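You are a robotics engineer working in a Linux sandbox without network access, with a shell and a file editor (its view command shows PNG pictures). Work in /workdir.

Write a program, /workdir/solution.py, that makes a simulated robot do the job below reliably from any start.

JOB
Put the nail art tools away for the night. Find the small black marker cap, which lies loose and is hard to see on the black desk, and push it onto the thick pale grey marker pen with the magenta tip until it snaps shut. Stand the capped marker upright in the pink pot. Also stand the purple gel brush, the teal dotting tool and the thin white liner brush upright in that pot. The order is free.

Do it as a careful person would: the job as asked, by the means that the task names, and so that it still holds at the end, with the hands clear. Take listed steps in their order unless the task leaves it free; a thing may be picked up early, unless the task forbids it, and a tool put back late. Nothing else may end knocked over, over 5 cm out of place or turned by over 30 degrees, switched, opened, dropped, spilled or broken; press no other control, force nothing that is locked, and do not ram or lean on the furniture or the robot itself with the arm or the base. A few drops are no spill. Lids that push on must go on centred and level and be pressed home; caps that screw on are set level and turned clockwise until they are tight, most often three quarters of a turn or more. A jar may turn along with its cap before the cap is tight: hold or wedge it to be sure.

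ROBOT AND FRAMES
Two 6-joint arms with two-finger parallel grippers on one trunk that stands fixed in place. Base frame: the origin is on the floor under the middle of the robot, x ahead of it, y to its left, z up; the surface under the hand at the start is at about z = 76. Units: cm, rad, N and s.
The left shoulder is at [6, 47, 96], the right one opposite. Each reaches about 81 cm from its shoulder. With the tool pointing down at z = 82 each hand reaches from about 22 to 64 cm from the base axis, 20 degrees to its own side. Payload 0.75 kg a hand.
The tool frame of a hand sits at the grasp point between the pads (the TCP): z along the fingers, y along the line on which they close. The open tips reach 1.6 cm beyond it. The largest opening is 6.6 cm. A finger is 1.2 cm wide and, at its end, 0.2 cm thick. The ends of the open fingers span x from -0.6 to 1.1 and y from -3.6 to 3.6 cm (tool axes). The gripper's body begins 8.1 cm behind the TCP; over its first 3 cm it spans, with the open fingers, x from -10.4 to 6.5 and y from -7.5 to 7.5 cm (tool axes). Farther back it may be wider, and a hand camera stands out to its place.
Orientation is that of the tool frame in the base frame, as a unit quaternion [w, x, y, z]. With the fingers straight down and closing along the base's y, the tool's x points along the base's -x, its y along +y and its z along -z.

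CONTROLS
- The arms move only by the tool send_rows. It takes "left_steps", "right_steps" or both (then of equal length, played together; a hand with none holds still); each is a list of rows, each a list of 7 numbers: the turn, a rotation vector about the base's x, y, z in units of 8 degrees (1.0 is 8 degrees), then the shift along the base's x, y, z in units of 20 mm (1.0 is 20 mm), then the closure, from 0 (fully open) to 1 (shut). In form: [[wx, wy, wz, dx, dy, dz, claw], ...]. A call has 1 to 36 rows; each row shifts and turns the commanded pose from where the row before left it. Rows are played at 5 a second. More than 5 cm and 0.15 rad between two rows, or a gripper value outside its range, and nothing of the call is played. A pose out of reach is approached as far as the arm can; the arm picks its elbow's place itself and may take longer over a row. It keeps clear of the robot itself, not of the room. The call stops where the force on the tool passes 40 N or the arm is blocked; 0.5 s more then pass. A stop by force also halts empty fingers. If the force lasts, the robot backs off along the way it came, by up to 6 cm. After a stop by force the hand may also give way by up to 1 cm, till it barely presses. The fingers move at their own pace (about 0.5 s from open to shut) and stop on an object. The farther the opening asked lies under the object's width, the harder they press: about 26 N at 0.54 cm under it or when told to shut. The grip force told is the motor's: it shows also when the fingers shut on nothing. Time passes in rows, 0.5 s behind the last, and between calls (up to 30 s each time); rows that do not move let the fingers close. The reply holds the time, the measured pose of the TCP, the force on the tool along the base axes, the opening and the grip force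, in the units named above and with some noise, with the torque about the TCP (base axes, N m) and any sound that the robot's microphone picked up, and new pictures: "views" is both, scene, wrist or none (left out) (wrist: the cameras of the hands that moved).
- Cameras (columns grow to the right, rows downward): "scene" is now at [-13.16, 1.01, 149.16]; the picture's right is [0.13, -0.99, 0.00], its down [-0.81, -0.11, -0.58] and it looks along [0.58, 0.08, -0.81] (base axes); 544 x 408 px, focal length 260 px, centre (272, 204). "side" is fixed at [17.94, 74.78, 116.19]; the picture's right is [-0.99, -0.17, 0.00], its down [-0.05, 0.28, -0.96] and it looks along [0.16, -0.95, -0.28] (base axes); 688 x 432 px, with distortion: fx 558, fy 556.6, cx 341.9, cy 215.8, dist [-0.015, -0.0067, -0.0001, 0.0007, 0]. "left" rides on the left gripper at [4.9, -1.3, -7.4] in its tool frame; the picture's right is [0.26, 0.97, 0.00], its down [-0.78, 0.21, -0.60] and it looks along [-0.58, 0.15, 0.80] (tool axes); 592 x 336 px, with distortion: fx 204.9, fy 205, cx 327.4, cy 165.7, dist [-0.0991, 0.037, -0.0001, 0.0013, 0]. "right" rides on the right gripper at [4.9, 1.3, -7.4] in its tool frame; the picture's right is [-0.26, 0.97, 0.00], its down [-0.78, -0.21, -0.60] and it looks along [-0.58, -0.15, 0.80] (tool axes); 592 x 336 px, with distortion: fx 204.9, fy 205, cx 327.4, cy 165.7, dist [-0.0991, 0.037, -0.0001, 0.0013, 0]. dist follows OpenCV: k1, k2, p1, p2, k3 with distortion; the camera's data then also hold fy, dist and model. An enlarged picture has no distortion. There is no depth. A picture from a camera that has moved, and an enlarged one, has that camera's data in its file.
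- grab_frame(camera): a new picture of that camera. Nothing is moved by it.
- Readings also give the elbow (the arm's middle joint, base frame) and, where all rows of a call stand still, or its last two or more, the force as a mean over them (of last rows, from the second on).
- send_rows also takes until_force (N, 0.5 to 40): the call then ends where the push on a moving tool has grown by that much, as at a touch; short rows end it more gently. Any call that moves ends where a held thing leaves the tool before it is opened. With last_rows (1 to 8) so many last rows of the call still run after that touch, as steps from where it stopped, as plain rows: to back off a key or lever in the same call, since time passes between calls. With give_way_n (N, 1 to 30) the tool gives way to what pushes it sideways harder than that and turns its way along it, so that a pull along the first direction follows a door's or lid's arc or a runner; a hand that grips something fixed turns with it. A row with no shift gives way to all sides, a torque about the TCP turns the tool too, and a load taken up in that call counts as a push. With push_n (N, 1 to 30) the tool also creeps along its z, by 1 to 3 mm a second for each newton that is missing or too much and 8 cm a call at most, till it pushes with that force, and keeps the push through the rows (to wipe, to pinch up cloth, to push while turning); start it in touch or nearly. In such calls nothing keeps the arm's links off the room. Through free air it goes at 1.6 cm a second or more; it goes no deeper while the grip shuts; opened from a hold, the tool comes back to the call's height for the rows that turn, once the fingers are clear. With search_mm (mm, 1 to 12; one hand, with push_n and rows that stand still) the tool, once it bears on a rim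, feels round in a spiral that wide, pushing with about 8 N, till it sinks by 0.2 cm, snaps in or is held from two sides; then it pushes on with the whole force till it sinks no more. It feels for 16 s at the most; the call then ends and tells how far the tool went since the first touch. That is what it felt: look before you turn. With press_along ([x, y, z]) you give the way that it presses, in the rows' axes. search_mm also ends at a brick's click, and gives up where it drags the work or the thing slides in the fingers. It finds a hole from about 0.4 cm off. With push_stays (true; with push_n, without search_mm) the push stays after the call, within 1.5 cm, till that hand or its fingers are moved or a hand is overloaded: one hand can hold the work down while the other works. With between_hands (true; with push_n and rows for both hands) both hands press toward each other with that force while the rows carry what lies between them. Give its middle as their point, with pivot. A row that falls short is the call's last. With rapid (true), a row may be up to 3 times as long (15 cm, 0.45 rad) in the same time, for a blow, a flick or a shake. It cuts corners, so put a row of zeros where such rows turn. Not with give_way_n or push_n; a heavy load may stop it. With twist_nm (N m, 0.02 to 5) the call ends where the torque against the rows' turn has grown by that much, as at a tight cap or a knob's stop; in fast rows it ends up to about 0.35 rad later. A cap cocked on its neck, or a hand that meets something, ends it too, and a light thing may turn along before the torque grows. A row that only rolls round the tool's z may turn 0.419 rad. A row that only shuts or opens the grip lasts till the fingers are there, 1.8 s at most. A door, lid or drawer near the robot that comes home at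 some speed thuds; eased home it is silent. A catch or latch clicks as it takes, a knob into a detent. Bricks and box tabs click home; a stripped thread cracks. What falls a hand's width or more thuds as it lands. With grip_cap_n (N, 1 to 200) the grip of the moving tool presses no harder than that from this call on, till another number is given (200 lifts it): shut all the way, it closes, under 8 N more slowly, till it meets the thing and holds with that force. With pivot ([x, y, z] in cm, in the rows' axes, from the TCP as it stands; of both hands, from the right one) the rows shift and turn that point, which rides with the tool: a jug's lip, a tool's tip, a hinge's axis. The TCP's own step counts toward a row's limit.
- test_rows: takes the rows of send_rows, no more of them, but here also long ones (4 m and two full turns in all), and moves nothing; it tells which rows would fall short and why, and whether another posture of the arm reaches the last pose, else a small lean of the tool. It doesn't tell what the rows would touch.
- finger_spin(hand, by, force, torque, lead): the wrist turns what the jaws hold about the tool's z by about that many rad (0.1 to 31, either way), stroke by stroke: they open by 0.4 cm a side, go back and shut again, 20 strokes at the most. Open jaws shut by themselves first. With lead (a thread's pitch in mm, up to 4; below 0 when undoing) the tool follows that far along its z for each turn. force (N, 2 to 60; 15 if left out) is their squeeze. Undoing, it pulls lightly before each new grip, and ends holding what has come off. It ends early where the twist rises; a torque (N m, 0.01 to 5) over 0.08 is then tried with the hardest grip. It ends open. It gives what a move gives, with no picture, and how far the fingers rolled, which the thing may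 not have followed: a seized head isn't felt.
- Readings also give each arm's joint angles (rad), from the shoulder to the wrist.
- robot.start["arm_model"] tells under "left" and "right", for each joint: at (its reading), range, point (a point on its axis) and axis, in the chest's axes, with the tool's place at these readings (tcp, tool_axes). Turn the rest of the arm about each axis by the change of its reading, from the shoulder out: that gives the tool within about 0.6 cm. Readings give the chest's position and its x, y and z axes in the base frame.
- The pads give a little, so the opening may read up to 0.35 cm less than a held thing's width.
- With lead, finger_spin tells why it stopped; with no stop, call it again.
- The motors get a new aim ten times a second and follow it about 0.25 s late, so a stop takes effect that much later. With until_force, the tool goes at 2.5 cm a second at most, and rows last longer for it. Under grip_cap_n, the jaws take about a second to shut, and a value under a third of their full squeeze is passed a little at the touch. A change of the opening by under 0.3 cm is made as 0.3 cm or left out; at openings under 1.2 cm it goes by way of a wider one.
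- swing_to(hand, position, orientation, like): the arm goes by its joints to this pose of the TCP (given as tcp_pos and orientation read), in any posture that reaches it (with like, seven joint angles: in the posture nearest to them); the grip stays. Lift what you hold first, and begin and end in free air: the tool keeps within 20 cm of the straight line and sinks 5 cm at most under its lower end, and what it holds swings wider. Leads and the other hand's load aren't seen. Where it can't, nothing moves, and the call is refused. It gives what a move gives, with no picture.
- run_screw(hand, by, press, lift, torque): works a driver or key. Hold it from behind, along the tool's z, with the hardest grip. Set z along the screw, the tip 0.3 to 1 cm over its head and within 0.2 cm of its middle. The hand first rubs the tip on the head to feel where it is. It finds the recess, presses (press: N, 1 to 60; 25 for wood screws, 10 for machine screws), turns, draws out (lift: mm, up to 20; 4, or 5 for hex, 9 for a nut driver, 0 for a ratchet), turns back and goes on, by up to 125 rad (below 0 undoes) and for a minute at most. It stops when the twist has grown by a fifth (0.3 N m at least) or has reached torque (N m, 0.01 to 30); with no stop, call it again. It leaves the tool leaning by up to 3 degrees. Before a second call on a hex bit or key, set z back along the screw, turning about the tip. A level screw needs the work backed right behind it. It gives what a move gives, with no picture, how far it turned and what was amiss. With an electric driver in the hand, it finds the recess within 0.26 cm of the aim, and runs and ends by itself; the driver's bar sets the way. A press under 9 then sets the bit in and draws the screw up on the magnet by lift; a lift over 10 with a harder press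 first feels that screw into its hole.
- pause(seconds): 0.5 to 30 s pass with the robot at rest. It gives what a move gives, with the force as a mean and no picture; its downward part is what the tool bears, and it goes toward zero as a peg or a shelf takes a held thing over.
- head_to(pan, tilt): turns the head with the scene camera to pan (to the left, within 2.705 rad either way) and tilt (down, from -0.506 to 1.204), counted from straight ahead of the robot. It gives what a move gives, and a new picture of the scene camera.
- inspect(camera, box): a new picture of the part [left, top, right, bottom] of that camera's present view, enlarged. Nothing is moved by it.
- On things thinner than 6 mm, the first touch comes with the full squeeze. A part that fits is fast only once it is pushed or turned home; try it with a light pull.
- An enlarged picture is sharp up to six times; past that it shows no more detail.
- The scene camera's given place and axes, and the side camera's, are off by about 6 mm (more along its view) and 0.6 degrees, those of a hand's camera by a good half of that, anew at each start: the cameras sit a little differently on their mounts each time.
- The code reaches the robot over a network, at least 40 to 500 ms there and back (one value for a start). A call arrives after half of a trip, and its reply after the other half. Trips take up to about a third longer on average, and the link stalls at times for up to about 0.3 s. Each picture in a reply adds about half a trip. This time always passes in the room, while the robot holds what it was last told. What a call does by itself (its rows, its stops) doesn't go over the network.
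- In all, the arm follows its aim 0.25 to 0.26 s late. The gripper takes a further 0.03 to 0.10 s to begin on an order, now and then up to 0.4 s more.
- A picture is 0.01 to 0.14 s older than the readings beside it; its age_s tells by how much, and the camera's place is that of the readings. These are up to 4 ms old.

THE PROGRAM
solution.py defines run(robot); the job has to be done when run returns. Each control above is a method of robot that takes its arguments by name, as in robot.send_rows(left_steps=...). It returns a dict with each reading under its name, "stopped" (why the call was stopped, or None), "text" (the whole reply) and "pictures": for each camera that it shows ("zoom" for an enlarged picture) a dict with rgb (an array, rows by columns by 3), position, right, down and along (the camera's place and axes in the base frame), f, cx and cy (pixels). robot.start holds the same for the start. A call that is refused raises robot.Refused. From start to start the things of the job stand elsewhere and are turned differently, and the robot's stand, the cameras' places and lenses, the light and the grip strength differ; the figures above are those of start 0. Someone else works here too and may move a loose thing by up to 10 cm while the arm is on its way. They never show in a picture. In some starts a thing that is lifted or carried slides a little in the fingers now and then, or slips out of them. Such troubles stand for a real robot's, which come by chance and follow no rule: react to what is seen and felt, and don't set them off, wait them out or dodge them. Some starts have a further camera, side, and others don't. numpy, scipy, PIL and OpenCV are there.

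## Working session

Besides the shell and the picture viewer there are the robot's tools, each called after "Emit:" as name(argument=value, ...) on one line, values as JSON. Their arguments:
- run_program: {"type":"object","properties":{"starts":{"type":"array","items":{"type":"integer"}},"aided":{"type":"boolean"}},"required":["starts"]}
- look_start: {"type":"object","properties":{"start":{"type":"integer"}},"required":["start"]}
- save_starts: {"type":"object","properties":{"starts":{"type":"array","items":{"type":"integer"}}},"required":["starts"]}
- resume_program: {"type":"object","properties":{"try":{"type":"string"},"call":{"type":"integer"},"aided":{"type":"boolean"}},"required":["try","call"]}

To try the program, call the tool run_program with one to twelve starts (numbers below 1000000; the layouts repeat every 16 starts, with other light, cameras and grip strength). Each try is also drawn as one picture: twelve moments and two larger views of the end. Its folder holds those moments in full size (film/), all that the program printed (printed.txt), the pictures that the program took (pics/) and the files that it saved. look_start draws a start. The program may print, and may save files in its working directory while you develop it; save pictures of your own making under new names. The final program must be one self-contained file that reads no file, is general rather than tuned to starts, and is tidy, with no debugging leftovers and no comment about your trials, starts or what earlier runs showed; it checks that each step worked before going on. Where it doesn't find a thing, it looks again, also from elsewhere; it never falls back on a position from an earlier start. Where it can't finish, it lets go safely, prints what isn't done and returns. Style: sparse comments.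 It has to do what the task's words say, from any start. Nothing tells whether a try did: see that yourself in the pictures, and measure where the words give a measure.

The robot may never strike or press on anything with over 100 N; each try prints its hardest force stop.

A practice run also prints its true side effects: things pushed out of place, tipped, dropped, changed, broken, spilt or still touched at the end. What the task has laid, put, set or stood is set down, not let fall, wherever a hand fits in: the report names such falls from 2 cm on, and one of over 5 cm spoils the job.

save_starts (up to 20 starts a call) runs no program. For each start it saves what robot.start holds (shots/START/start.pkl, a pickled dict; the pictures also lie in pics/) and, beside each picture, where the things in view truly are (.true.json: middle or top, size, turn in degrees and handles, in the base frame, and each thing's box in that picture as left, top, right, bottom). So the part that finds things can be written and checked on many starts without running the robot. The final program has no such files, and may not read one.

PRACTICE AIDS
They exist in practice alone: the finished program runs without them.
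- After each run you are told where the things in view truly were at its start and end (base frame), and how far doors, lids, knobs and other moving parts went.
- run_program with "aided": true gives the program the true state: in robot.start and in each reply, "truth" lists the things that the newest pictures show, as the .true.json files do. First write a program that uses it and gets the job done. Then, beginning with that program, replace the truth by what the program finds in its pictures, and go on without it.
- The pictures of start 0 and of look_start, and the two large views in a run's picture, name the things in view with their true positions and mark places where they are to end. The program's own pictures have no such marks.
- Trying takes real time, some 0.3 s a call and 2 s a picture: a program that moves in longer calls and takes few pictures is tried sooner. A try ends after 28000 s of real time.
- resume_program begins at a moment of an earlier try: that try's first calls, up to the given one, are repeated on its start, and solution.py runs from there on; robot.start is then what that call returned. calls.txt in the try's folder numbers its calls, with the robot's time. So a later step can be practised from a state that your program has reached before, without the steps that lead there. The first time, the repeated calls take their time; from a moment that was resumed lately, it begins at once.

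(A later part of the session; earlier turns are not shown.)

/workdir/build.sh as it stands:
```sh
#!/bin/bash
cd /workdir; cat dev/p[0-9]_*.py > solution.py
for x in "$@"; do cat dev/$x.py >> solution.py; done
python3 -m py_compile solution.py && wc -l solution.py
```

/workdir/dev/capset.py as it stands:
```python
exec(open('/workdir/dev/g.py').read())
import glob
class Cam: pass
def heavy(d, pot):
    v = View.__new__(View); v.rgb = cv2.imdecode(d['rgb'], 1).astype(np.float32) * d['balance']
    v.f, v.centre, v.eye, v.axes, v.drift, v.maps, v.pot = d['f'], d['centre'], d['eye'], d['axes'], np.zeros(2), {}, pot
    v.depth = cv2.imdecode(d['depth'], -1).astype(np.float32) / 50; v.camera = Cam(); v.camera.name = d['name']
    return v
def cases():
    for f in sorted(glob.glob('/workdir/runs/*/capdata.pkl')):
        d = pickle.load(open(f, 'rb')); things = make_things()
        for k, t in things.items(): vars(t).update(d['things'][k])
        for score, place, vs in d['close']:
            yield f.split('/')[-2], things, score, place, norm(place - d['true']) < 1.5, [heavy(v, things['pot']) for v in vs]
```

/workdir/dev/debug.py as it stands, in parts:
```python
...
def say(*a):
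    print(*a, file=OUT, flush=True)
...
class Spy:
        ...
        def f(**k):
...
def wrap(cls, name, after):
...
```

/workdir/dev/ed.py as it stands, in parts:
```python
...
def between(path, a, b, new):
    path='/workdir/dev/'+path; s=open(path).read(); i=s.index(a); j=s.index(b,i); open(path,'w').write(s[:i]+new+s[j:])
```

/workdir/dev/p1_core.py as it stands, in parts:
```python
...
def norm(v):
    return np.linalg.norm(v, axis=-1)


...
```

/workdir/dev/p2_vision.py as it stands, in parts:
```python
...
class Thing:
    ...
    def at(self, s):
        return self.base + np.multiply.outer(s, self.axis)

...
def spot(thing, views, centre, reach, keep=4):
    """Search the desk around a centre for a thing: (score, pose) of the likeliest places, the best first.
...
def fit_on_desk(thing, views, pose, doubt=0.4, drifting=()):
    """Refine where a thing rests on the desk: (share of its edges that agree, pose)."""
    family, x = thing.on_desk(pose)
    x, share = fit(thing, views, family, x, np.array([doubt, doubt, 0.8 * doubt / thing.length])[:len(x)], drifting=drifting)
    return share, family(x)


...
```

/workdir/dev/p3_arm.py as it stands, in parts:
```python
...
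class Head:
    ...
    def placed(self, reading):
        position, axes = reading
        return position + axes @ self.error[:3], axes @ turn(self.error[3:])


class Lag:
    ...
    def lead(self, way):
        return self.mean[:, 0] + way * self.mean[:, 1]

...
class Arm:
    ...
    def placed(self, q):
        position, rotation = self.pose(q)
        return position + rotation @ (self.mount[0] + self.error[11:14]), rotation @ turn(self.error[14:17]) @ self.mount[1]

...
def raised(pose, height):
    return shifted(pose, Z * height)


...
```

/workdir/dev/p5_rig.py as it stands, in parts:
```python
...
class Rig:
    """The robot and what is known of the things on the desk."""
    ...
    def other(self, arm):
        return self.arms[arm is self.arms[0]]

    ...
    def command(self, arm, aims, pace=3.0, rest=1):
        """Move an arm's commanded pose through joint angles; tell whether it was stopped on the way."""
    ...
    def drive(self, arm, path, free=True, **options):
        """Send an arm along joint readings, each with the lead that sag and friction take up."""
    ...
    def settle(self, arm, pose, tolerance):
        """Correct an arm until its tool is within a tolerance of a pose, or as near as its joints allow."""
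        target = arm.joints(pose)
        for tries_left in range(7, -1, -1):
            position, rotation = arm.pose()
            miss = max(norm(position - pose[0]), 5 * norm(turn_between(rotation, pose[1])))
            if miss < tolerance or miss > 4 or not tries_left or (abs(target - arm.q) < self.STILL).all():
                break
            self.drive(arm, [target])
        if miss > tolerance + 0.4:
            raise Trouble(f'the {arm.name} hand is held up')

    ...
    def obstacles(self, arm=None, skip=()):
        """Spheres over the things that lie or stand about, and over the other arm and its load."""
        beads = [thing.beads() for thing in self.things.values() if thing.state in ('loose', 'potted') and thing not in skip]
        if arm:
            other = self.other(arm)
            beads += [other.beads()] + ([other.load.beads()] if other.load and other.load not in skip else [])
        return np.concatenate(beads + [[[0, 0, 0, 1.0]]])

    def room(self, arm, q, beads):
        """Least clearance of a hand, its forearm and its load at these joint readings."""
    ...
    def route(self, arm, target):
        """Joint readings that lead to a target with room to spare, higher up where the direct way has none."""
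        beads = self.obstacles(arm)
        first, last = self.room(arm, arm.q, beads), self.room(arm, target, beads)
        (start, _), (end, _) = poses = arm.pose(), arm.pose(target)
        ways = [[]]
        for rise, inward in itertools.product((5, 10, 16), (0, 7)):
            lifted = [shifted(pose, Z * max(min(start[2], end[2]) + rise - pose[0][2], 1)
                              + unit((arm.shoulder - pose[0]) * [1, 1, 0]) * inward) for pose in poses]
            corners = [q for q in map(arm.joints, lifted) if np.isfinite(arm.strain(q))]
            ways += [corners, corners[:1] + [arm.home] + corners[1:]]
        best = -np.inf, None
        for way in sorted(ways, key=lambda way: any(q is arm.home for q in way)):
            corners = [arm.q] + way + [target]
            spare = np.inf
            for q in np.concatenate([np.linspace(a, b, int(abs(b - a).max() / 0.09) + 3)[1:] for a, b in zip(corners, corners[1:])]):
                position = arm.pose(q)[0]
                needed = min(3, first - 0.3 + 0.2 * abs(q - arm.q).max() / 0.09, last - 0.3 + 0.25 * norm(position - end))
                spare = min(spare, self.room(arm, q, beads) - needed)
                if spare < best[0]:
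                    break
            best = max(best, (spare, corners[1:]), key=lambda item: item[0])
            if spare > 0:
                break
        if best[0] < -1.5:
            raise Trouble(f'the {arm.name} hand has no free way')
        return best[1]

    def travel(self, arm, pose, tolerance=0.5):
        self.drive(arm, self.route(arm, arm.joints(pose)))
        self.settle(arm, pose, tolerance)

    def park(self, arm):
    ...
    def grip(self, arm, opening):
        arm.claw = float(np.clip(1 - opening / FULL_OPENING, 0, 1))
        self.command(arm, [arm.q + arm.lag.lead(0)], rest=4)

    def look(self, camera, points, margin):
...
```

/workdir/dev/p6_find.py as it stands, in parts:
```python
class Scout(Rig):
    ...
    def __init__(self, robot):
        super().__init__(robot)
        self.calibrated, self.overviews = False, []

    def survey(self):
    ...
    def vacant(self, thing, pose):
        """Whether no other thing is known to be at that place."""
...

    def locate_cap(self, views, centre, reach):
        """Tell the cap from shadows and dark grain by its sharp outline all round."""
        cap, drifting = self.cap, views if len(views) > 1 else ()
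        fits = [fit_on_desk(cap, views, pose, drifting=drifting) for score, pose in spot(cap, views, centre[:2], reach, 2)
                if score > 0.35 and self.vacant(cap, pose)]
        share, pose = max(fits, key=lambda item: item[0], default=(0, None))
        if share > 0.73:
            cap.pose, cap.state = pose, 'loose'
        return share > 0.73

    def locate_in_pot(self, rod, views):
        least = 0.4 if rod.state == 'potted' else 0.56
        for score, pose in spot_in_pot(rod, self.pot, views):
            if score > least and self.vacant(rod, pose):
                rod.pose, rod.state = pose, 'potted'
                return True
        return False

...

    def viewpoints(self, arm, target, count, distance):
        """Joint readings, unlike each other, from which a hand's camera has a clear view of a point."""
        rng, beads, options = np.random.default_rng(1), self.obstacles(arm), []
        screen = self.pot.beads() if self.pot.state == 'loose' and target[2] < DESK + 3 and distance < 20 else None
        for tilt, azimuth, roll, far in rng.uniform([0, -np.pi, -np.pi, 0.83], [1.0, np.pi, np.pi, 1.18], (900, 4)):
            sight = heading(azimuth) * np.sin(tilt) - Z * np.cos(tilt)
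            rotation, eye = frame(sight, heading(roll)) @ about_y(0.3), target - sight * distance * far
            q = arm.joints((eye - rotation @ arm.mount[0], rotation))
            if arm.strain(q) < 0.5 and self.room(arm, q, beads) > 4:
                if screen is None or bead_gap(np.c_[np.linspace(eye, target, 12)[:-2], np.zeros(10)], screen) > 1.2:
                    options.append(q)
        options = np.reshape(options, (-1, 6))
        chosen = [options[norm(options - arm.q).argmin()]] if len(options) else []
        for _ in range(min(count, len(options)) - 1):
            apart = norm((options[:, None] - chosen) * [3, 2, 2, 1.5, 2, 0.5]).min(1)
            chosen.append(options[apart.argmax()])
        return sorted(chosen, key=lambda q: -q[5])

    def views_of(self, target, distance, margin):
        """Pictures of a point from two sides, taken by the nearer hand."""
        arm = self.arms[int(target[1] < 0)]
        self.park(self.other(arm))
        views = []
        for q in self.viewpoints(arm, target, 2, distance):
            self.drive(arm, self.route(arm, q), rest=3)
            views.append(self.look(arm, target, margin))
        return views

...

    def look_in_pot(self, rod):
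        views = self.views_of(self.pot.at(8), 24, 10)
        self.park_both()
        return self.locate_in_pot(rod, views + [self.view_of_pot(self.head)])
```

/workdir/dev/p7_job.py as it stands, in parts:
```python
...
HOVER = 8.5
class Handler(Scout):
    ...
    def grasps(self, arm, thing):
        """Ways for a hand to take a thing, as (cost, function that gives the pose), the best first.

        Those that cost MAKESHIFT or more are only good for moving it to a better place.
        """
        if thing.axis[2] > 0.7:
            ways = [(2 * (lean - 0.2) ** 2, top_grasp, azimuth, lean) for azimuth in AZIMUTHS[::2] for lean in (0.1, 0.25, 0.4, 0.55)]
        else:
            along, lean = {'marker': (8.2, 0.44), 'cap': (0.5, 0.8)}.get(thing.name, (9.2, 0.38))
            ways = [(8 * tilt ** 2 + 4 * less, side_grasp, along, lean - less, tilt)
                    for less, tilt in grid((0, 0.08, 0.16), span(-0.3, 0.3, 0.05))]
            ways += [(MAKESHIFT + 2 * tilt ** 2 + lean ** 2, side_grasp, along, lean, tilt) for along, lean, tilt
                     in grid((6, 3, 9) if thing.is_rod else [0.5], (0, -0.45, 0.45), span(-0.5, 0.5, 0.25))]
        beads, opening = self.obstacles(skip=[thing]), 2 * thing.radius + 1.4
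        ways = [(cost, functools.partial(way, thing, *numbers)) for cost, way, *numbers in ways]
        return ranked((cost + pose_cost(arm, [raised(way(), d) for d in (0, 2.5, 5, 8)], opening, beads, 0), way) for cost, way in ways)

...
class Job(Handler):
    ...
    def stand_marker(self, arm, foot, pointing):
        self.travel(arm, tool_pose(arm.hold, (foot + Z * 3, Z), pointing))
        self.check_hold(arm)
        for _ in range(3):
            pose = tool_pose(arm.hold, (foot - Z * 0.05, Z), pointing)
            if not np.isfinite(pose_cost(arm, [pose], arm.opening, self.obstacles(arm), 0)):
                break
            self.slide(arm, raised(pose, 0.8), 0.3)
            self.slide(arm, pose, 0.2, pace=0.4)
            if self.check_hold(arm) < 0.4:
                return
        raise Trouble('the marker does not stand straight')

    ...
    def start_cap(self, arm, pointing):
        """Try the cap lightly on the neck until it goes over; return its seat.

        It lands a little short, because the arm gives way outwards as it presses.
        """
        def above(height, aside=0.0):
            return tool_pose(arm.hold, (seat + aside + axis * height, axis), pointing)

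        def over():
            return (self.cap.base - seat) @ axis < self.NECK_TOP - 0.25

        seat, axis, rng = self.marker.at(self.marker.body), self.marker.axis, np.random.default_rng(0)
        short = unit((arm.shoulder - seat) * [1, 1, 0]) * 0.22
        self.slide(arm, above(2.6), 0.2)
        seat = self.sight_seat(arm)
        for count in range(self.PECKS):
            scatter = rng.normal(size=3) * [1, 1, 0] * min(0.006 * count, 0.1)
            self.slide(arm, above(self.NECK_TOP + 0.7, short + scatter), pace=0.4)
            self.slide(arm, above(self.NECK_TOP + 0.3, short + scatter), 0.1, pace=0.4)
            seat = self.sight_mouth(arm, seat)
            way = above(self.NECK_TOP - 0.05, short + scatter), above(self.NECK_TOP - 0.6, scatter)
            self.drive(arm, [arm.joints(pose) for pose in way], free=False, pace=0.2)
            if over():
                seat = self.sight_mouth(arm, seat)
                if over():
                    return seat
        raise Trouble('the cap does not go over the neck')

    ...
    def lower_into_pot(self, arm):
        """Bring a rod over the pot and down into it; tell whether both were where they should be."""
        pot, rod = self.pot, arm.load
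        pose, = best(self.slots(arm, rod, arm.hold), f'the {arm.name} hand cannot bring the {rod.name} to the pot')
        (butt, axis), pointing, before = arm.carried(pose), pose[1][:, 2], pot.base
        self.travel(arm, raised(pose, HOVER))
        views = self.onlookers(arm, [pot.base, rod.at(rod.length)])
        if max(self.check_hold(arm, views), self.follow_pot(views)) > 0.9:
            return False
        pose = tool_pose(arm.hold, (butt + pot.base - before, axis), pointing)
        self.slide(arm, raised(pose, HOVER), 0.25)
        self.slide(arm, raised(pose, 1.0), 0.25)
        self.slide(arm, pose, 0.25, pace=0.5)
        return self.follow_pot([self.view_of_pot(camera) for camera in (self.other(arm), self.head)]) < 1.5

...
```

View /workdir/v/a.png

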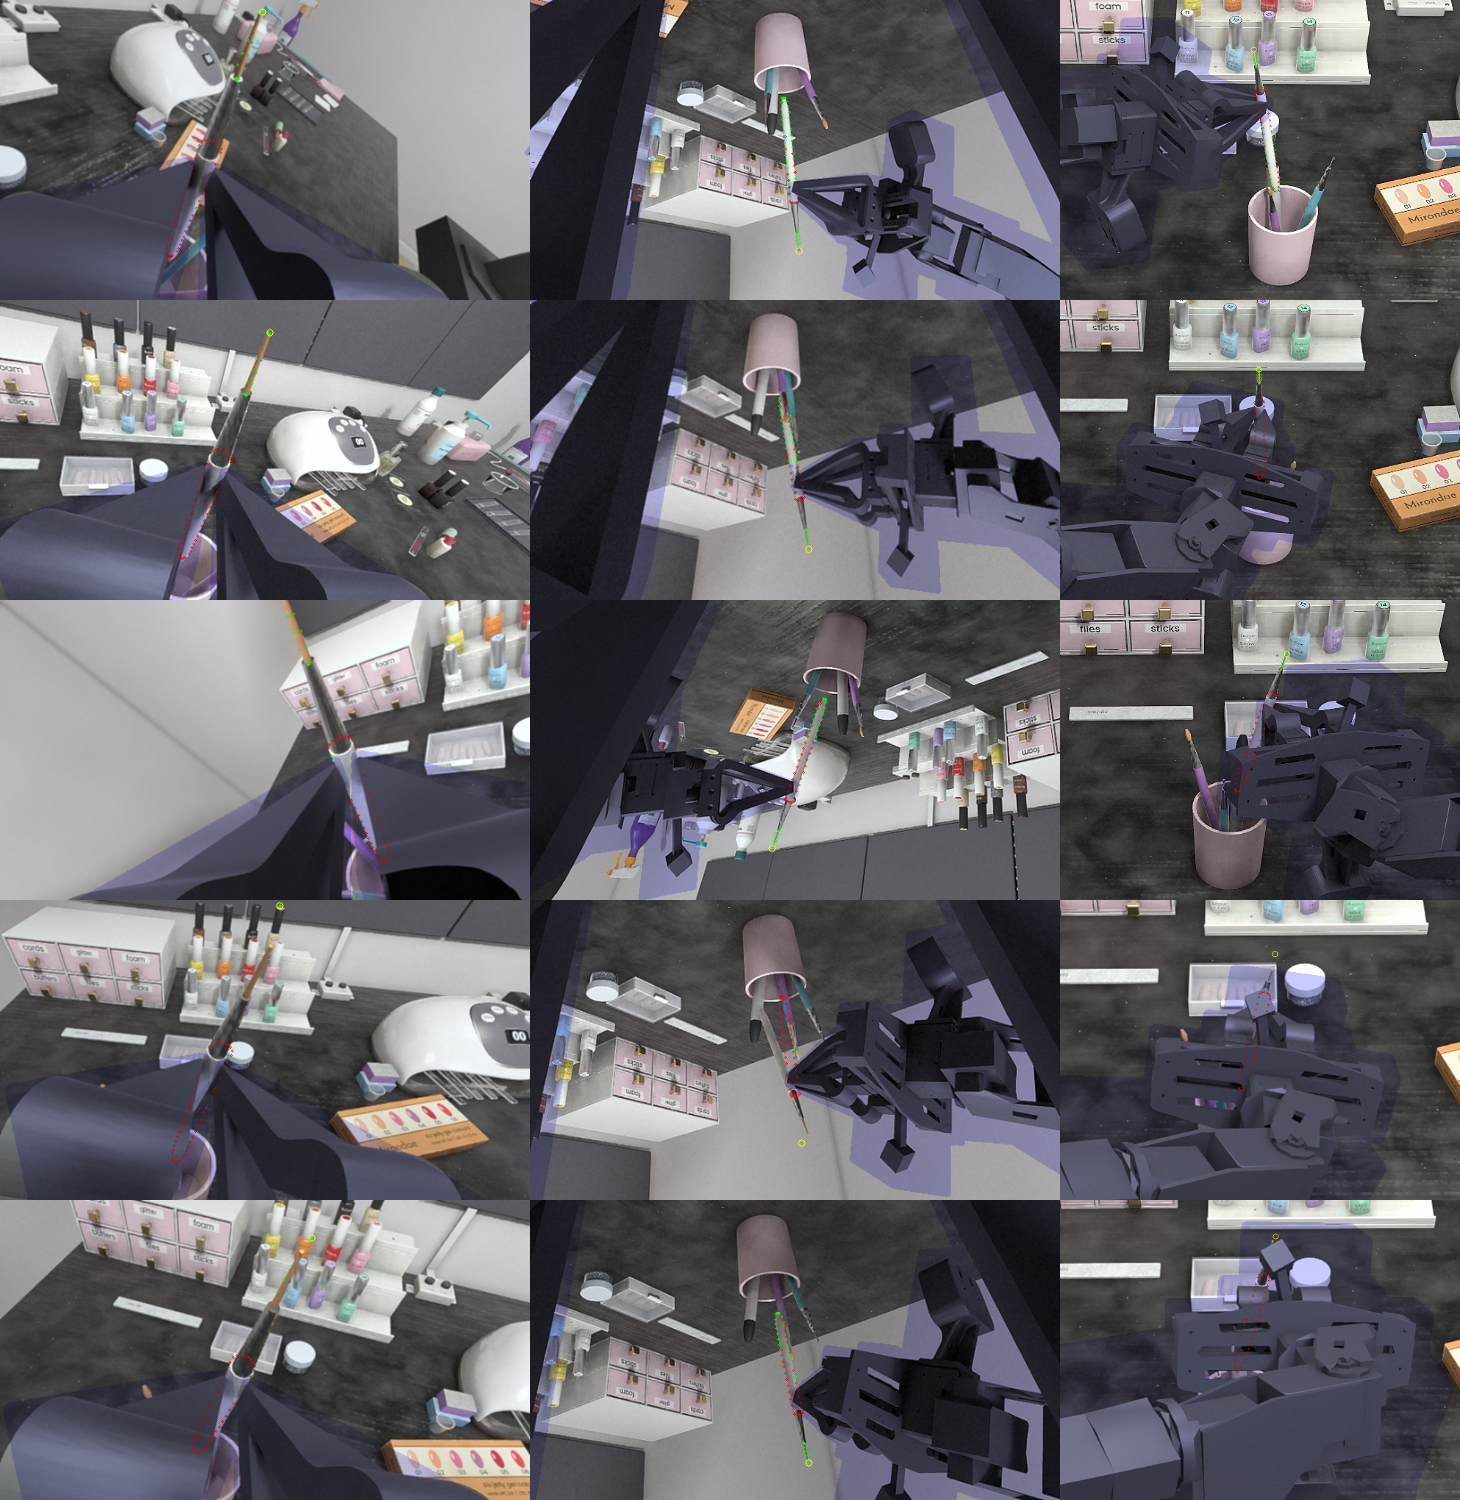

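```bash
cd /workdir && python3 - <<'E'
import sys; sys.path.insert(0,'dev'); from ed import *
between('p6_find.py','    def locate_cap(self','    def locate_in_pot(','''    def locate_cap(self, views, centre, reach):
        """Tell the cap from shadows and dark grain by its sharp outline all round."""
        cap, fits = self.cap, []
        for score, pose in spot(cap, views, centre[:2], reach, 2):
            if score > 0.35 and self.vacant(cap, pose):
                share, pose = fit_on_desk(cap, views, pose, drifting=views if len(views) > 1 else ())
                expected = cap.state == 'loose' and norm(pose[0] - cap.base) < 1
                fits.append((share + 0.3 * score + 0.25 * expected, pose))
        merit, pose = max(fits, key=lambda item: item[0], default=(0, None))
        if merit > 0.9:
            cap.pose, cap.state = pose, 'loose'
        return merit > 0.9

''')
sub('p6_find.py','''    def viewpoints(self, arm, target, count, distance):
        """Joint readings, unlike each other, from which a hand's camera has a clear view of a point."""
        rng, beads, options = np.random.default_rng(1), self.obstacles(arm), []
''','''    def viewpoints(self, arm, target, count, distance, tilts=(0, 1.0), azimuths=(-np.pi, np.pi)):
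        """Joint readings, unlike each other, from which a hand's camera has a clear view of a point."""
        beads, options = self.obstacles(arm), []
''')
sub('p6_find.py','''        for tilt, azimuth, roll, far in rng.uniform([0, -np.pi, -np.pi, 0.83], [1.0, np.pi, np.pi, 1.18], (900, 4)):
''','''        for tilt, azimuth, roll, far in self.rng.uniform(*zip(tilts, azimuths, (-np.pi, np.pi), (0.83, 1.18)), (900, 4)):
''')
sub('p6_find.py','''        self.calibrated, self.overviews = False, []
''','''        self.calibrated, self.overviews, self.rng = False, [], np.random.default_rng(1)
''')
sub('p6_find.py','''    def look_in_pot(self, rod):''','''    def watch_pot(self, arm):
        """Hold a hand's camera high beside the pot, from where what is over the pot shows against the dark desk."""
        for q in self.viewpoints(arm, self.pot.at(14), 1, 30, (0.6, 0.8), sorted(arm.mirror * np.array([1.2, 1.7]))):
            self.drive(arm, self.route(arm, q), rest=3)

    def look_in_pot(self, rod):''')
sub('p7_job.py','''        self.travel(arm, raised(pose, HOVER))
        views =''','''        self.park(self.other(arm))
        self.travel(arm, raised(pose, HOVER))
        self.watch_pot(self.other(arm))
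        views =''')
sub('p7_job.py','''        seat, axis, rng = self.marker.at(self.marker.body), self.marker.axis, np.random.default_rng(0)
''','''        seat, axis = self.marker.at(self.marker.body), self.marker.axis
''')
sub('p7_job.py','scatter = rng.normal','scatter = self.rng.normal')
sub('p5_rig.py','''        self.command(arm, [arm.q + arm.lag.lead(0)], rest=4)
''','''        for _ in range(3):
            if not self.command(arm, [arm.q + arm.lag.lead(0)], rest=4):
                break
''')
sub('p5_rig.py','''            if miss < tolerance or miss > 4 or not tries_left or (abs(target - arm.q) < self.STILL).all():
''','''            resting = tries_left < 6 and arm.force[2] > 10 and position[2] > pose[0][2] and miss < tolerance + 0.3
            if miss < tolerance or miss > 4 or resting or not tries_left or (abs(target - arm.q) < self.STILL).all():
''')
E
./build.sh state debug; (timeout 560 python3 dev/mock.py 0 11 7 2>&1 | tail -8 | cut -c1-250) & (timeout 560 python3 dev/mock.py 0 8 14 2>&1 | tail -8 | cut -c1-250); wait
```

```text
1842 solution.py
The marker is capped and all four tools stand in the pot.
8 OK 372 []
The marker is capped and all four tools stand in the pot.
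14 OK 360 ['hit gel brush potted load None t255', 'hit dotting tool potted load None t297', 'hit dotting tool potted load None t300']
The marker is capped and all four tools stand in the pot.
11 OK 356 ['hit dotting tool potted load None t294', 'liner brush hit dotting tool']
Setback: the left hand has no free way.
The marker is capped and all four tools stand in the pot.
7 OK 388 []
```

```bash
cd /workdir && grep -n -B6 -A3 "no free way" /tmp/mock7/dev.txt | cut -c1-170 | head -24; grep -E "t(24|25|29|30)[0-9] " /tmp/mock14/dev.txt | cut -c1-130 | grep -v "locate" | head -20; grep -n "hit " dev/mock.py | cut -c1-260
```

```text
[171-172] t243 c0 settle tol 0.5 r dp [ 0.09 -0.11 -0.2 ] dr 0.004 F [0 0 0]
[175-176] t246 c0 check_hold 0.14 gel brush [ 50.66 -10.    91.99] ax [ 0.04 -0.19  0.98] d [-0.21 -0.2   0.14] tilt 11 hold [-8.3
[177-178] t248 c0 settle tol 0.25 r dp [ 0.05 -0.02  0.14] dr 0.005 F [0 0 0]
[179-179] t251 c0 settle tol 0.25 r dp [-0.01  0.04  0.06] dr 0.012 F [0 0 0]
[180-182] t254 c0 settle tol 0.25 r dp [-0.11 -0.13  0.03] dr 0.006 F [0 0 0]
[184-186] t258 c0 let_go right potted
[206-207] t290 c0 settle tol 0.5 r dp [-0.06 -0.08 -0.26] dr 0.007 F [0 0 0]
[210-211] t293 c0 check_hold 0.09 dotting tool [49.76 -5.59 92.07] ax [-0.03  0.2   0.98] d [-0.24 -0.16  0.16] tilt 12 hold [-8.7
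[212-212] t295 c0 settle tol 0.25 r dp [ 0.02 -0.05 -0.04] dr 0.003 F [0 0 0]
[213-214] t298 c0 settle tol 0.25 r dp [0.13 0.1  0.08] dr 0.002 F [0 0 0]
[215-215] t299 c0 settle tol 0.25 r dp [ 0.1   0.01 -0.01] dr 0.006 F [0 0 0]
[217-219] t304 c0 let_go right potted
68:                        if hand_gap(a.pose(),a.opening,t.beads())<-.1 and headroom(a.parts()[10:].reshape(-1,3))>0: s.notes.append(f'hit {t.name} {t.state} load {a.load and a.load.name} t{s.t//3*3:.0f}')
69:                        if a.load and bead_gap(a.load.beads(),t.beads())<-.15: s.notes.append(a.load.name+' hit '+t.name)
```

```bash
cd /workdir && sed -n 1,75p dev/mock.py | cut -c1-230 | sed -n 40,75p; grep -n "TROUBLE" /tmp/mock7/dev.txt; grep -E " t(1[5-9]|2[0-9])[0-9] " /tmp/mock7/dev.txt | cut -c1-120 | grep -v "locate\|settle\|sight" | head -20
```

```text
        sound='';m,c=s.T['marker'],s.T['cap']
        for h,a in s.A.items():
            if h+'_steps' not in k: continue
            rows=np.array(k[h+'_steps']);nz=s.rng.normal(size=3)*.11,turn(s.rng.normal(size=3)*.003);a.force=np.zeros(3);assert 1<=len(rows)<=36
            for r in rows:
                assert norm(r[:3])*np.radians(8)<=.15 and norm(r[3:6])*2<=5 and 0<=r[6]<=1,r
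                s.t+=.2;a.cmd=(a.cmd[0]+r[3:6]*2,turn(r[:3]*np.radians(8))@a.cmd[1]);q=a.inverse(a.cmd[0]+nz[0],nz[1]@a.cmd[1])-a.bias-.02*np.sin(2*a.q);b=Lag.BAND*1.15
                new=np.clip(a.q,q-b,q+b);assert abs(new-a.q).max()<.7 and new[4]>.12 and abs(new[[3,5]]).max()<3.06,(new,a.q)
                a.q=new;low=a.parts()[:2,:,2].min()-76
                if a.load: low=min(low,a.carried()[0][2]-(76.5 if norm((a.carried()[0]-s.T['pot'].base)[:2])<3 else 76))
                if a.load is c and m.state=='held' and norm((a.carried()[0]-m.at(10.1))[:2])<.4:
                    d=a.carried()[0][2]-m.at(10.1)[2];s.over=d<1.2 and (getattr(s,'over',0) or norm((a.carried()[0]-m.at(10.1))[:2])<.12);low=min(low,d if s.over else d-1.2)
                    if s.over and d<-.5 and not s.snapped: s.snapped=True;sound='heard: snap'
                if low<0: a.q=a.joints(shifted(a.pose(),-Z*low));a.force=-Z*low*10
                if a.load: a.load.pose=a.carried()
                if s.snapped and c.state!='held': c.pose=m.at(10.1),m.axis;c.state='on'
                want=6.6*(1-r[6]);tip=a.pose()[0]+a.pose()[1]@(FINGERTIP-.25*Z)
                if a.load and want>2*a.load.radius:
                    t,a.load=a.load,None
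                    if t is c and s.snapped: t.state='on'
                    else: s.fall(t)
                elif not a.load and want<a.opening:
                    for t in s.T.values():
                        if t.state=='loose' and t.radius<2 and want<2*t.radius<a.opening and norm(t.beads()[:,:3]-tip).min()<.7:
                            b,ax=hold_of(a.pose(),t.pose);a.load,a.hold,t.state=t,(b*[1,0,1],unit(ax*[1,0,1])),'held'
                a.opening=2*a.load.radius-.2 if a.load else want
                for t in s.T.values():
                    if t.state in('loose','potted'):
                        if hand_gap(a.pose(),a.opening,t.beads())<-.1 and headroom(a.parts()[10:].reshape(-1,3))>0: s.notes.append(f'hit {t.name} {t.state} load {a.load and a.load.name} t{s.t//3*3:.0f}')
                        if a.load and bead_gap(a.load.beads(),t.beads())<-.15: s.notes.append(a.load.name+' hit '+t.name)
                    if s.trouble and t.state=='loose' and t.name not in s.moved and 4<norm(tip-t.at(t.body/2))<13 and s.rng.random()<.02 and not any(o.state=='potted' for o in s.T.values() if t is s.T['pot']):
                        s.moved.add(t.name);old=t.pose;s.notes.append('MOVED '+t.name)
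                        for _ in range(100):
                            t.pose=old[0]+heading(s.rng.uniform(0,7))*s.rng.uniform(4,10),old[1]
                            if s.free(t) and min(hand_gap(b.pose(),b.opening,t.beads()) for b in s.A.values())>1: break
                if s.trouble and a.load and not(a.load is c and s.snapped) and a.load.at(a.load.body/2)[2]>79 and 'slip'+a.load.name not in s.moved and s.rng.random()<.004:
[82-102] t162 c1 start_cap 
[102-107] t168 c0 press True r dp [-0.26 -0.13 -0.  ] dr 0.010 F [0 0 0] w 1.02
[107-109] t172 c0 let_go right on
[109-111] t172 c0 neck_shows False
[113-113] t177 c1 slots left 175 cost 2.2 point [ 0.77 -0.28 -0.57] axis [ 0.17 -0.06  0.98]
[119-120] t192 c0 check_hold 0.10 marker [49.06 -1.69 91.49] ax [ 0.16 -0.06  0.98] d [-0.16 -0.1   0.25] tilt 10 hold [
[128-130] t204 c0 let_go left potted
[138-138] t214 c1 slots left 108 cost 4.2 point [ 0.95 -0.06 -0.31] axis [0.1  0.18 0.98]
[138-138] t214 c1 slots right 137 cost 3.4 point [ 0.89  0.25 -0.38] axis [0.04 0.2  0.98]
[147-148] t227 c0 grip left 0 -> 0.6000000000000001
[138-149] t229 c0 take left gel brush [30.58 12.63 80.1 ] ax [-1.  0.  0.] d [-0.27 -0.09 -0.  ] tilt 90 grasp [ 9.2   0
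[149-149] t229 c1 slots left 114 cost 4.1 point [ 0.95 -0.06 -0.32] axis [0.1  0.18 0.98]
[154-155] t239 c0 check_hold 0.11 gel brush [48.35  0.9  92.04] ax [0.1  0.17 0.98] d [-0.19 -0.06  0.05] tilt 12 hold [
[163-165] t252 c0 let_go left potted
[172-172] t261 c1 slots left 135 cost 4.0 point [ 0.77 -0.56 -0.32] axis [-0.1  -0.18  0.98]
[172-172] t261 c1 slots right 115 cost 4.0 point [ 0.22  0.92 -0.31] axis [-0.16  0.13  0.98]
[181-182] t273 c0 grip right 0 -> 0.6000000000000001
[172-183] t275 c0 take right dotting tool [30.37 -8.97 80.09] ax [-1. -0.  0.] d [-0.33 -0.02 -0.01] tilt 90 grasp [9.2 
[183-183] t275 c1 slots right 125 cost 3.7 point [ 0.05  0.96 -0.27] axis [-0.19  0.07  0.98]
[187-188] t283 c0 check_hold 0.06 dotting tool [45.52 -0.53 92.61] ax [-0.2   0.07  0.98] d [-0.24 -0.06  0.11] tilt 12 
```

```bash
cd /workdir && cat >> dev/debug.py <<'E'
_route = Rig.route
def route(s, arm, target):
    try: return _route(s, arm, target)
    except Trouble:
        beads = s.obstacles(arm)
        say('   no route', s.robot.n, [f.name for f in traceback.extract_stack()[-4:-1]], arm.name, arm.pose()[0], arm.pose()[1][:, 2], arm.pose(target)[0], arm.pose(target)[1][:, 2], 'room', round(s.room(arm, arm.q, beads), 1), round(s.room(arm, target, beads), 1), 'other', s.other(arm).pose()[0]); raise
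Rig.route = route
wrap(Scout, 'watch_pot', lambda s, r, arm: f'{arm.name} tcp {arm.pose()[0]} eye {arm.placed(arm.q)[0]} room {s.room(arm, arm.q, s.obstacles(arm)):.1f}')
E
./build.sh state debug; (timeout 560 python3 dev/mock.py 0 7 2>&1 | tail -8 | cut -c1-250) & (timeout 560 python3 dev/mock.py 0 13 2>&1 | tail -8 | cut -c1-250); wait; grep -h -B1 "no route" /tmp/mock7/dev.txt /tmp/mock13/dev.txt | cut -c1-260;  grep -h "watch_pot" /tmp/mock7/dev.txt /tmp/mock13/dev.txt
```

```text
1850 solution.py
Setback: the left hand has no free way.
The marker is capped and all four tools stand in the pot.
7 OK 388 []
Setback: the fingers missed the dotting tool.
The marker is capped and all four tools stand in the pot.
13 OK 379 ['hit dotting tool loose load None t279', 'hit dotting tool loose load None t282', 'hit dotting tool potted load None t321']
[215-215] t318 c1 slots left 173 cost 6.8 point [ 0.96  0.05 -0.27] axis [-0.1  -0.18  0.98]
   no route 215 ['stand_in_pot', 'lower_into_pot', 'travel'] left [43.42 16.95 81.75] [ 0.37  0.05 -0.93] [44.38 -3.38 94.34] [ 0.96  0.05 -0.27] room 3.9 2.0 other [ 31.03 -34.72  99.54]
[116-117] t192 c0 watch_pot right tcp [ 43.22 -12.04 106.86] eye [ 41.36 -19.72 110.43] room 6.0
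[151-152] t239 c0 watch_pot right tcp [ 41.37 -15.89 110.93] eye [ 40.02 -23.6  114.67] room 6.0
[184-185] t283 c0 watch_pot left tcp [ 43.1   13.51 111.04] eye [ 39.36  20.67 114.8 ] room 6.0
[245-246] t365 c0 watch_pot left tcp [ 42.77  12.53 111.11] eye [ 39.86  19.97 115.06] room 6.0
[117-118] t195 c0 watch_pot right tcp [ 44.59 -13.48 113.26] eye [ 42.68 -20.93 116.66] room 6.0
[154-155] t243 c0 watch_pot right tcp [ 44.43 -13.69 112.17] eye [ 41.81 -20.95 115.51] room 6.0
[205-206] t317 c0 watch_pot right tcp [ 45.7  -12.45 111.1 ] eye [ 43.06 -19.71 114.42] room 6.0
[235-236] t361 c0 watch_pot right tcp [ 43.32 -14.46 112.62] eye [ 41.47 -21.88 116.11] room 6.0
```

```bash
cd /workdir && sed -i 's/itertools.product((5, 10, 16), (0, 7))/itertools.product((5, 10, 16, 22), (0, 7))/' dev/p5_rig.py; grep -A7 "calibrate" /tmp/mock13/dev.txt | cut -c1-130; grep -E " t(2[6-9])[0-9] |TROUBLE" /tmp/mock13/dev.txt | cut -c1-170 | grep -v "pot \[" | head -14; sed -n 12,24p dev/mock.py | cut -c1-250
```

```text
[0-38] t95 c18 calibrate 
left [ 2.29 -4.07  1.26  0.09  1.81  0.49] [ 0.01 -0.18 -0.15] [-0.12 -0.06  0.32]
right [ 2.25  0.45  2.02 -1.31  1.72 -1.81] [-0.28  0.26 -0.01] [-0.16  0.15  0.4 ]
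marker [38.57  9.98 76.58] ax [-1. -0.  0.] d [-0.53 -0.02 -0.02] tilt 90
gel brush [30.41 17.89 76.4 ] ax [-1. -0.  0.] d [-0.49 -0.11  0.  ] tilt 90
dotting tool [30.25 -3.92 76.4 ] ax [-1. -0.  0.] d [-0.45  0.08  0.  ] tilt 90
liner brush [45.05 21.89 76.4 ] ax [-1. -0.  0.] d [-0.65 -0.11  0.  ] tilt 90
[39-39] t95 c0 locate True [0.96 0.96] pot [50.72  1.58 79.75] ax [0. 0. 1.] d [-0.78  0.08  0.  ] tilt 0
[171-171] t260 c0 locate_in_pot True [0.94 0.92] marker [52.95  1.55 82.52] ax [0.2  0.01 0.98] d [-0.63  0.13  0.27] tilt 13 butt [ 0.76 -0.07] lean 12
[171-171] t260 c0 locate_in_pot True [0.88 0.88] gel brush [49.11 -0.12 83.36] ax [-0.19 -0.17  0.97] d [-0.45 -0.03  0.  ] tilt 15 butt [-0.46 -0.46] lean 15
[173-173] t263 c1 slots left 93 cost 5.6 point [ 0.97 -0.05 -0.25] axis [0.04 0.2  0.98]
[173-173] t263 c1 slots right 84 cost 6.2 point [ 0.22  0.92 -0.31] axis [-0.16  0.13  0.98]
[175-176] t269 c0 settle tol 0.5 l dp [ 0.27 -0.06  0.19] dr 0.007 F [0 0 0]
[177-177] t269 c0 locate True [0.93 0.79] dotting tool [30.23 -4.11 76.4 ] ax [-1. -0.  0.] d [-0.47 -0.11  0.  ] tilt 90
[179-184] t278 c0 settle tol 0.25 l dp [-0.03  0.11 -0.07] dr 0.007 F [0 0 0]
[186-187] t281 c0 settle tol 0.15 l dp [ 0.03 -0.09  0.03] dr 0.005 F [0 0 0]
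[187-188] t282 c0 grip left 0 -> 0.0
[173-188] take TROUBLE the fingers missed the dotting tool
[192-192] t289 c0 locate True [0.93 0.92] dotting tool [30.23 -3.93 76.4 ] ax [-1.   -0.01  0.  ] d [-0.47  0.07  0.  ] tilt 90
[192-192] t289 c1 slots left 93 cost 5.6 point [ 0.97 -0.05 -0.25] axis [0.04 0.2  0.98]
[192-192] t289 c1 slots right 84 cost 6.2 point [ 0.22  0.92 -0.31] axis [-0.16  0.13  0.98]
[194-195] t295 c0 settle tol 0.5 l dp [ 0.01 -0.19  0.29] dr 0.009 F [0 0 0]
        s.T=make_things();s.t=0;s.trouble=trouble;s.moved=set();s.notes=[]
        for k,t in s.T.items():
            c=np.array(th[NM.get(k,k)]['centre']);t.state='loose'
            t.pose=(c+X*t.length/2,-X) if t.is_rod else (c*[1,1,0]+Z*76,Z)
        s.A={h:Arm(h,st) for h in SIDES}
        for a in s.A.values(): a.error=a.SPREAD*s.rng.normal(size=17)*.6;a.cmd=a.forward(a.q);a.bias=s.rng.normal(size=6)*.004
        for p in st['pictures'].values(): p['rgb']=p['rgb']*0+60
        s.head=dict(st['pictures']['scene']);s.snapped=False
    def reply(s,stopped=None,sound=''):
        r=dict(stopped=stopped,text=sound,time=s.t,pictures={},truth=[dict(name=NM.get(k,k),centre=t.at(t.length/2),tilt=round(float(np.degrees(np.arccos(t.axis[2]))))) for k,t in s.T.items()])
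        for h,a in s.A.items():
            p,R=a.forward(a.q);q=Rotation.from_matrix(R).as_quat()
            r.update({h+'_tcp_pos':p.round(2),h+'_orientation':np.r_[q[3],q[:3]].round(3),h+'_gripper_width':a.opening,h+'_contact_force':a.force,h+'_torque':[0,0,0],h+'_grasp_force':0,h+'_joint angles':[0]*7})
```

```bash
cd /workdir && sed -i 's/ways = \[(8 \* tilt \*\* 2 + 4 \* less/ways = [(25 * tilt ** 2 + 4 * less/' dev/p7_job.py && grep -c "25 \* tilt" dev/p7_job.py && ./build.sh state debug
```

```text
1
1850 solution.py
```

Emit:
run_program(starts=[31,30,43,40,32,39], aided=true)

```text
start 31: the program ran to its end; ended at 469 s after 267 calls; force stops 0; side effects: none; picture: runs/022_start31/film.png
truly, at the start (base frame, cm): marker pen middle [39.1, 5.0, 76.6], turned -90.0 degrees; brush pot middle [50.8, 1.5, 79.8], turned 176.0 degrees; gel brush middle [30.9, 13.0, 76.4], turned -90.0 degrees; dotting tool middle [30.7, -9.0, 76.4], turned -90.0 degrees; liner brush middle [45.7, 17.0, 76.4], turned -90.0 degrees; marker cap middle [45.0, -8.0, 77.1], turned -90.0 degrees; gel polish box lid middle [61.4, -25.8, 77.9], turned to -0.0 degrees (shut 0.0, open 150.0); gel polish box middle [61.6, -25.7, 76.9], turned -72.0 degrees; mixing cup middle [67.9, -23.8, 76.8], turned -90.0 degrees
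truly, at the end (base frame, cm): marker pen middle [52.8, 1.4, 82.3], turned 105.0 degrees; brush pot middle [50.8, 1.5, 79.8], turned 176.0 degrees; gel brush middle [51.4, 3.9, 83.3], turned 8.0 degrees; dotting tool middle [51.4, -1.0, 83.4], turned 6.0 degrees; liner brush middle [49.8, -0.9, 83.6], turned 132.0 degrees; gel polish bottle middle [54.5, -47.7, 78.0], turned -46.0 degrees; gel polish box lid middle [61.4, -25.8, 77.9], turned to -0.0 degrees (shut 0.0, open 150.0); swatch stick middle [57.0, -47.9, 76.2], turned -64.0 degrees; gel polish box middle [61.6, -25.7, 76.9], turned -72.0 degrees; brush cap middle [56.6, -53.6, 76.8], turned 16.0 degrees; marker cap middle [54.1, 1.2, 87.5], turned 31.0 degrees
truly, parts that move: gel polish box lid turns from 0 (shut) to 150 (open) degrees: -0 at the start, -0 to -0 on the way, -0 at the end; nail tip case lid turns from 0 (shut) to 115 (open) degrees: -0 at the start, -0 to -0 on the way, -0 at the end
Setback: the liner brush is not under the hand.
The marker is capped and all four tools stand in the pot.

start 30: the program ran to its end; ended at 451 s after 229 calls; force stops 0; side effects: none; picture: runs/022_start30/film.png
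truly, at the start (base frame, cm): marker pen middle [39.1, -5.0, 76.6], turned -90.0 degrees; brush pot middle [50.6, -7.6, 79.8], turned 98.0 degrees; gel brush middle [30.9, 3.0, 76.4], turned -90.0 degrees; dotting tool middle [30.7, -19.0, 76.4], turned -90.0 degrees; liner brush middle [45.7, 7.0, 76.4], turned -90.0 degrees; marker cap middle [45.0, -18.0, 77.1], turned -90.0 degrees; gel polish box lid middle [61.4, -35.8, 77.9], turned to -0.0 degrees (shut 0.0, open 150.0); gel polish box middle [61.6, -35.7, 76.9], turned -72.0 degrees
truly, at the end (base frame, cm): marker pen middle [52.4, -8.3, 82.3], turned 70.0 degrees; brush pot middle [50.6, -7.6, 79.8], turned 98.0 degrees; gel brush middle [51.2, -5.3, 83.3], turned 16.0 degrees; dotting tool middle [48.7, -9.2, 83.5], turned 88.0 degrees; liner brush middle [48.6, -6.1, 83.5], turned -4.0 degrees; marker cap middle [53.5, -8.7, 87.5], turned -32.0 degrees; gel polish box lid middle [61.4, -35.8, 77.9], turned to -0.0 degrees (shut 0.0, open 150.0); gel polish box middle [61.6, -35.7, 76.9], turned -72.0 degrees; gel polish bottle middle [54.5, -57.7, 78.0], turned -46.0 degrees; mixing cup middle [67.9, -33.9, 76.8], turned -90.0 degrees; swatch stick middle [57.0, -57.9, 76.2], turned -64.0 degrees
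truly, parts that move: gel polish box lid turns from 0 (shut) to 150 (open) degrees: -0 at the start, -0 to -0 on the way, -0 at the end; nail tip case lid turns from 0 (shut) to 115 (open) degrees: -0 at the start, -0 to -0 on the way, -0 at the end
The marker is capped and all four tools stand in the pot.

start 43: the program ran to its end; ended at 511 s after 238 calls; force stops 0; side effects: none; picture: runs/022_start43/film.png
truly, at the start (base frame, cm): marker pen middle [39.1, -5.0, 76.6], turned -90.0 degrees; brush pot middle [42.4, -11.9, 79.8], turned 163.0 degrees; gel brush middle [30.9, 3.0, 76.4], turned -90.0 degrees; dotting tool middle [30.7, -19.0, 76.4], turned -90.0 degrees; liner brush middle [45.7, 7.0, 76.4], turned -90.0 degrees; marker cap middle [45.0, -18.0, 77.1], turned -90.0 degrees; gel polish box lid middle [61.4, -35.8, 77.9], turned to -0.0 degrees (shut 0.0, open 150.0); gel polish box middle [61.6, -35.7, 76.9], turned -72.0 degrees; mixing cup middle [67.9, -33.8, 76.8], turned -90.0 degrees; nail buffer middle [70.8, -35.2, 77.9], turned -87.0 degrees; nail buffer middle [70.4, -35.1, 76.6], turned -86.0 degrees; gel polish bottle middle [54.5, -57.7, 78.0], turned -46.0 degrees; jar lid middle [72.0, -15.0, 78.1], turned -90.0 degrees; swatch stick middle [57.0, -57.9, 76.2], turned -64.0 degrees
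truly, at the end (base frame, cm): marker pen middle [43.9, -13.2, 82.3], turned 58.0 degrees; brush pot middle [42.4, -11.9, 79.8], turned 163.0 degrees; gel brush middle [43.7, -9.8, 83.3], turned -22.0 degrees; dotting tool middle [40.1, -11.0, 83.5], turned 84.0 degrees; liner brush middle [40.5, -13.5, 83.6], turned 127.0 degrees; marker cap middle [44.7, -13.9, 87.6], turned -54.0 degrees; gel polish box lid middle [61.4, -35.8, 77.9], turned to -0.0 degrees (shut 0.0, open 150.0); gel polish box middle [61.6, -35.7, 76.9], turned -72.0 degrees; gel polish bottle middle [54.5, -57.7, 78.0], turned -46.0 degrees; mixing cup middle [67.9, -33.8, 76.8], turned -90.0 degrees; swatch stick middle [57.0, -57.9, 76.2], turned -64.0 degrees
truly, parts that move: gel polish box lid turns from 0 (shut) to 150 (open) degrees: -0 at the start, -0 to -0 on the way, -0 at the end; nail tip case lid turns from 0 (shut) to 115 (open) degrees: -0 at the start, -0 to -0 on the way, -0 at the end
The marker is capped and all four tools stand in the pot.

start 40: the program ran to its end; ended at 614 s after 293 calls; force stops 0; side effects: none; picture: runs/022_start40/film.png
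truly, at the start (base frame, cm): marker pen middle [39.1, 10.0, 76.6], turned -90.0 degrees; brush pot middle [53.7, -3.5, 79.8], turned -113.0 degrees; gel brush middle [30.9, 18.0, 76.4], turned -90.0 degrees; dotting tool middle [30.7, -4.0, 76.4], turned -90.0 degrees; liner brush middle [45.7, 22.0, 76.4], turned -90.0 degrees; marker cap middle [45.0, -3.0, 77.1], turned -90.0 degrees; gel polish box lid middle [61.4, -20.8, 77.9], turned to -0.0 degrees (shut 0.0, open 150.0); gel polish box middle [61.6, -20.7, 76.9], turned -72.0 degrees; mixing cup middle [67.9, -18.9, 76.8], turned -90.0 degrees
truly, at the end (base frame, cm): marker pen middle [55.7, -3.9, 82.3], turned 94.0 degrees; brush pot middle [53.7, -3.5, 79.8], turned -113.0 degrees; gel brush middle [54.2, -1.2, 83.3], turned 4.0 degrees; dotting tool middle [51.3, -3.9, 83.5], turned 89.0 degrees; liner brush middle [52.6, -1.3, 83.5], turned -6.0 degrees; gel polish bottle middle [54.5, -42.7, 78.0], turned -46.0 degrees; swatch stick middle [57.0, -42.9, 76.2], turned -64.0 degrees; brush cap middle [56.6, -48.6, 76.8], turned 16.0 degrees; gel polish box lid middle [61.4, -20.8, 77.9], turned to -0.0 degrees (shut 0.0, open 150.0); marker cap middle [56.8, -4.1, 87.5], turned 61.0 degrees; gel polish box middle [61.6, -20.7, 76.9], turned -72.0 degrees
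truly, parts that move: gel polish box lid turns from 0 (shut) to 150 (open) degrees: -0 at the start, -0 to -0 on the way, -0 at the end; nail tip case lid turns from 0 (shut) to 115 (open) degrees: -0 at the start, -0 to -0 on the way, -0 at the end; ten second key slides from 0 (shut) to 2 (open) mm: -0 at the start, -0 to -0 on the way, -0 at the end; thirty second key slides from 0 (shut) to 2 (open) mm: -0 at the start, -0 to -0 on the way, -0 at the end; sixty second key slides from 0 (shut) to 2 (open) mm: -0 at the start, -0 to -0 on the way, -0 at the end; low heat key slides from 0 (shut) to 2 (open) mm: -0 at the start, -0 to -0 on the way, -0 at the end
The marker is capped and all four tools stand in the pot.

start 32: the program ran to its end; ended at 479 s after 225 calls; force stops 0; side effects: none; picture: runs/022_start32/film.png
truly, at the start (base frame, cm): marker pen middle [39.1, 5.0, 76.6], turned -90.0 degrees; brush pot middle [52.6, 2.2, 79.8], turned -162.0 degrees; gel brush middle [30.9, 13.0, 76.4], turned -90.0 degrees; dotting tool middle [30.7, -9.0, 76.4], turned -90.0 degrees; liner brush middle [45.7, 17.0, 76.4], turned -90.0 degrees; marker cap middle [45.0, -8.0, 77.1], turned -90.0 degrees; gel polish box lid middle [61.4, -25.8, 77.9], turned to -0.0 degrees (shut 0.0, open 150.0); gel polish box middle [61.6, -25.7, 76.9], turned -72.0 degrees; mixing cup middle [67.9, -23.8, 76.8], turned -90.0 degrees; nail tip case lid middle [71.9, 2.0, 77.9], turned to -0.0 degrees (shut 0.0, open 115.0)
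truly, at the end (base frame, cm): marker pen middle [54.6, 2.3, 82.3], turned 106.0 degrees; brush pot middle [52.6, 2.2, 79.8], turned -162.0 degrees; gel brush middle [52.5, -0.3, 83.3], turned -10.0 degrees; dotting tool middle [51.2, 4.3, 83.5], turned 37.0 degrees; liner brush middle [50.9, 0.4, 83.6], turned -9.0 degrees; gel polish bottle middle [54.5, -47.7, 78.0], turned -46.0 degrees; gel polish box lid middle [61.4, -25.8, 77.9], turned to -0.0 degrees (shut 0.0, open 150.0); swatch stick middle [57.0, -47.9, 76.2], turned -64.0 degrees; gel polish box middle [61.6, -25.7, 76.9], turned -72.0 degrees; brush cap middle [56.6, -53.6, 76.8], turned 16.0 degrees; marker cap middle [55.7, 2.2, 87.6], turned 90.0 degrees
truly, parts that move: gel polish box lid turns from 0 (shut) to 150 (open) degrees: -0 at the start, -0 to -0 on the way, -0 at the end; nail tip case lid turns from 0 (shut) to 115 (open) degrees: -0 at the start, -0 to -0 on the way, -0 at the end; ten second key slides from 0 (shut) to 2 (open) mm: -0 at the start, -0 to -0 on the way, -0 at the end
The marker is capped and all four tools stand in the pot.

start 39: the program ran to its end; ended at 547 s after 251 calls; force stops 0; side effects: none; picture: runs/022_start39/film.png
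truly, at the start (base frame, cm): marker pen middle [39.1, 5.0, 76.6], turned -90.0 degrees; brush pot middle [47.6, -1.1, 79.8], turned 18.0 degrees; gel brush middle [30.9, 13.0, 76.4], turned -90.0 degrees; dotting tool middle [30.7, -9.0, 76.4], turned -90.0 degrees; liner brush middle [45.7, 17.0, 76.4], turned -90.0 degrees; gel polish box lid middle [61.4, -25.8, 77.9], turned to -0.0 degrees (shut 0.0, open 150.0); gel polish box middle [61.6, -25.7, 76.9], turned -72.0 degrees; mixing cup middle [67.9, -23.9, 76.8], turned -90.0 degrees
truly, at the end (base frame, cm): marker pen middle [49.6, -1.2, 82.3], turned 109.0 degrees; brush pot middle [47.6, -1.1, 79.8], turned 18.0 degrees; gel brush middle [45.9, -2.8, 83.3], turned -69.0 degrees; dotting tool middle [47.3, 1.3, 83.4], turned -8.0 degrees; liner brush middle [45.1, -0.3, 83.5], turned 10.0 degrees; gel polish bottle middle [54.5, -47.7, 78.0], turned -46.0 degrees; gel polish box lid middle [61.4, -25.8, 77.9], turned to -0.0 degrees (shut 0.0, open 150.0); swatch stick middle [57.0, -47.9, 76.2], turned -64.0 degrees; marker cap middle [50.7, -1.1, 87.6], turned 16.0 degrees; gel polish box middle [61.6, -25.7, 76.9], turned -72.0 degrees; brush cap middle [56.6, -53.6, 76.8], turned 16.0 degrees
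truly, parts that move: gel polish box lid turns from 0 (shut) to 150 (open) degrees: -0 at the start, -0 to -0 on the way, -0 at the end; nail tip case lid turns from 0 (shut) to 115 (open) degrees: -0 at the start, -0 to -0 on the way, -0 at the end
The marker is capped and all four tools stand in the pot.
```

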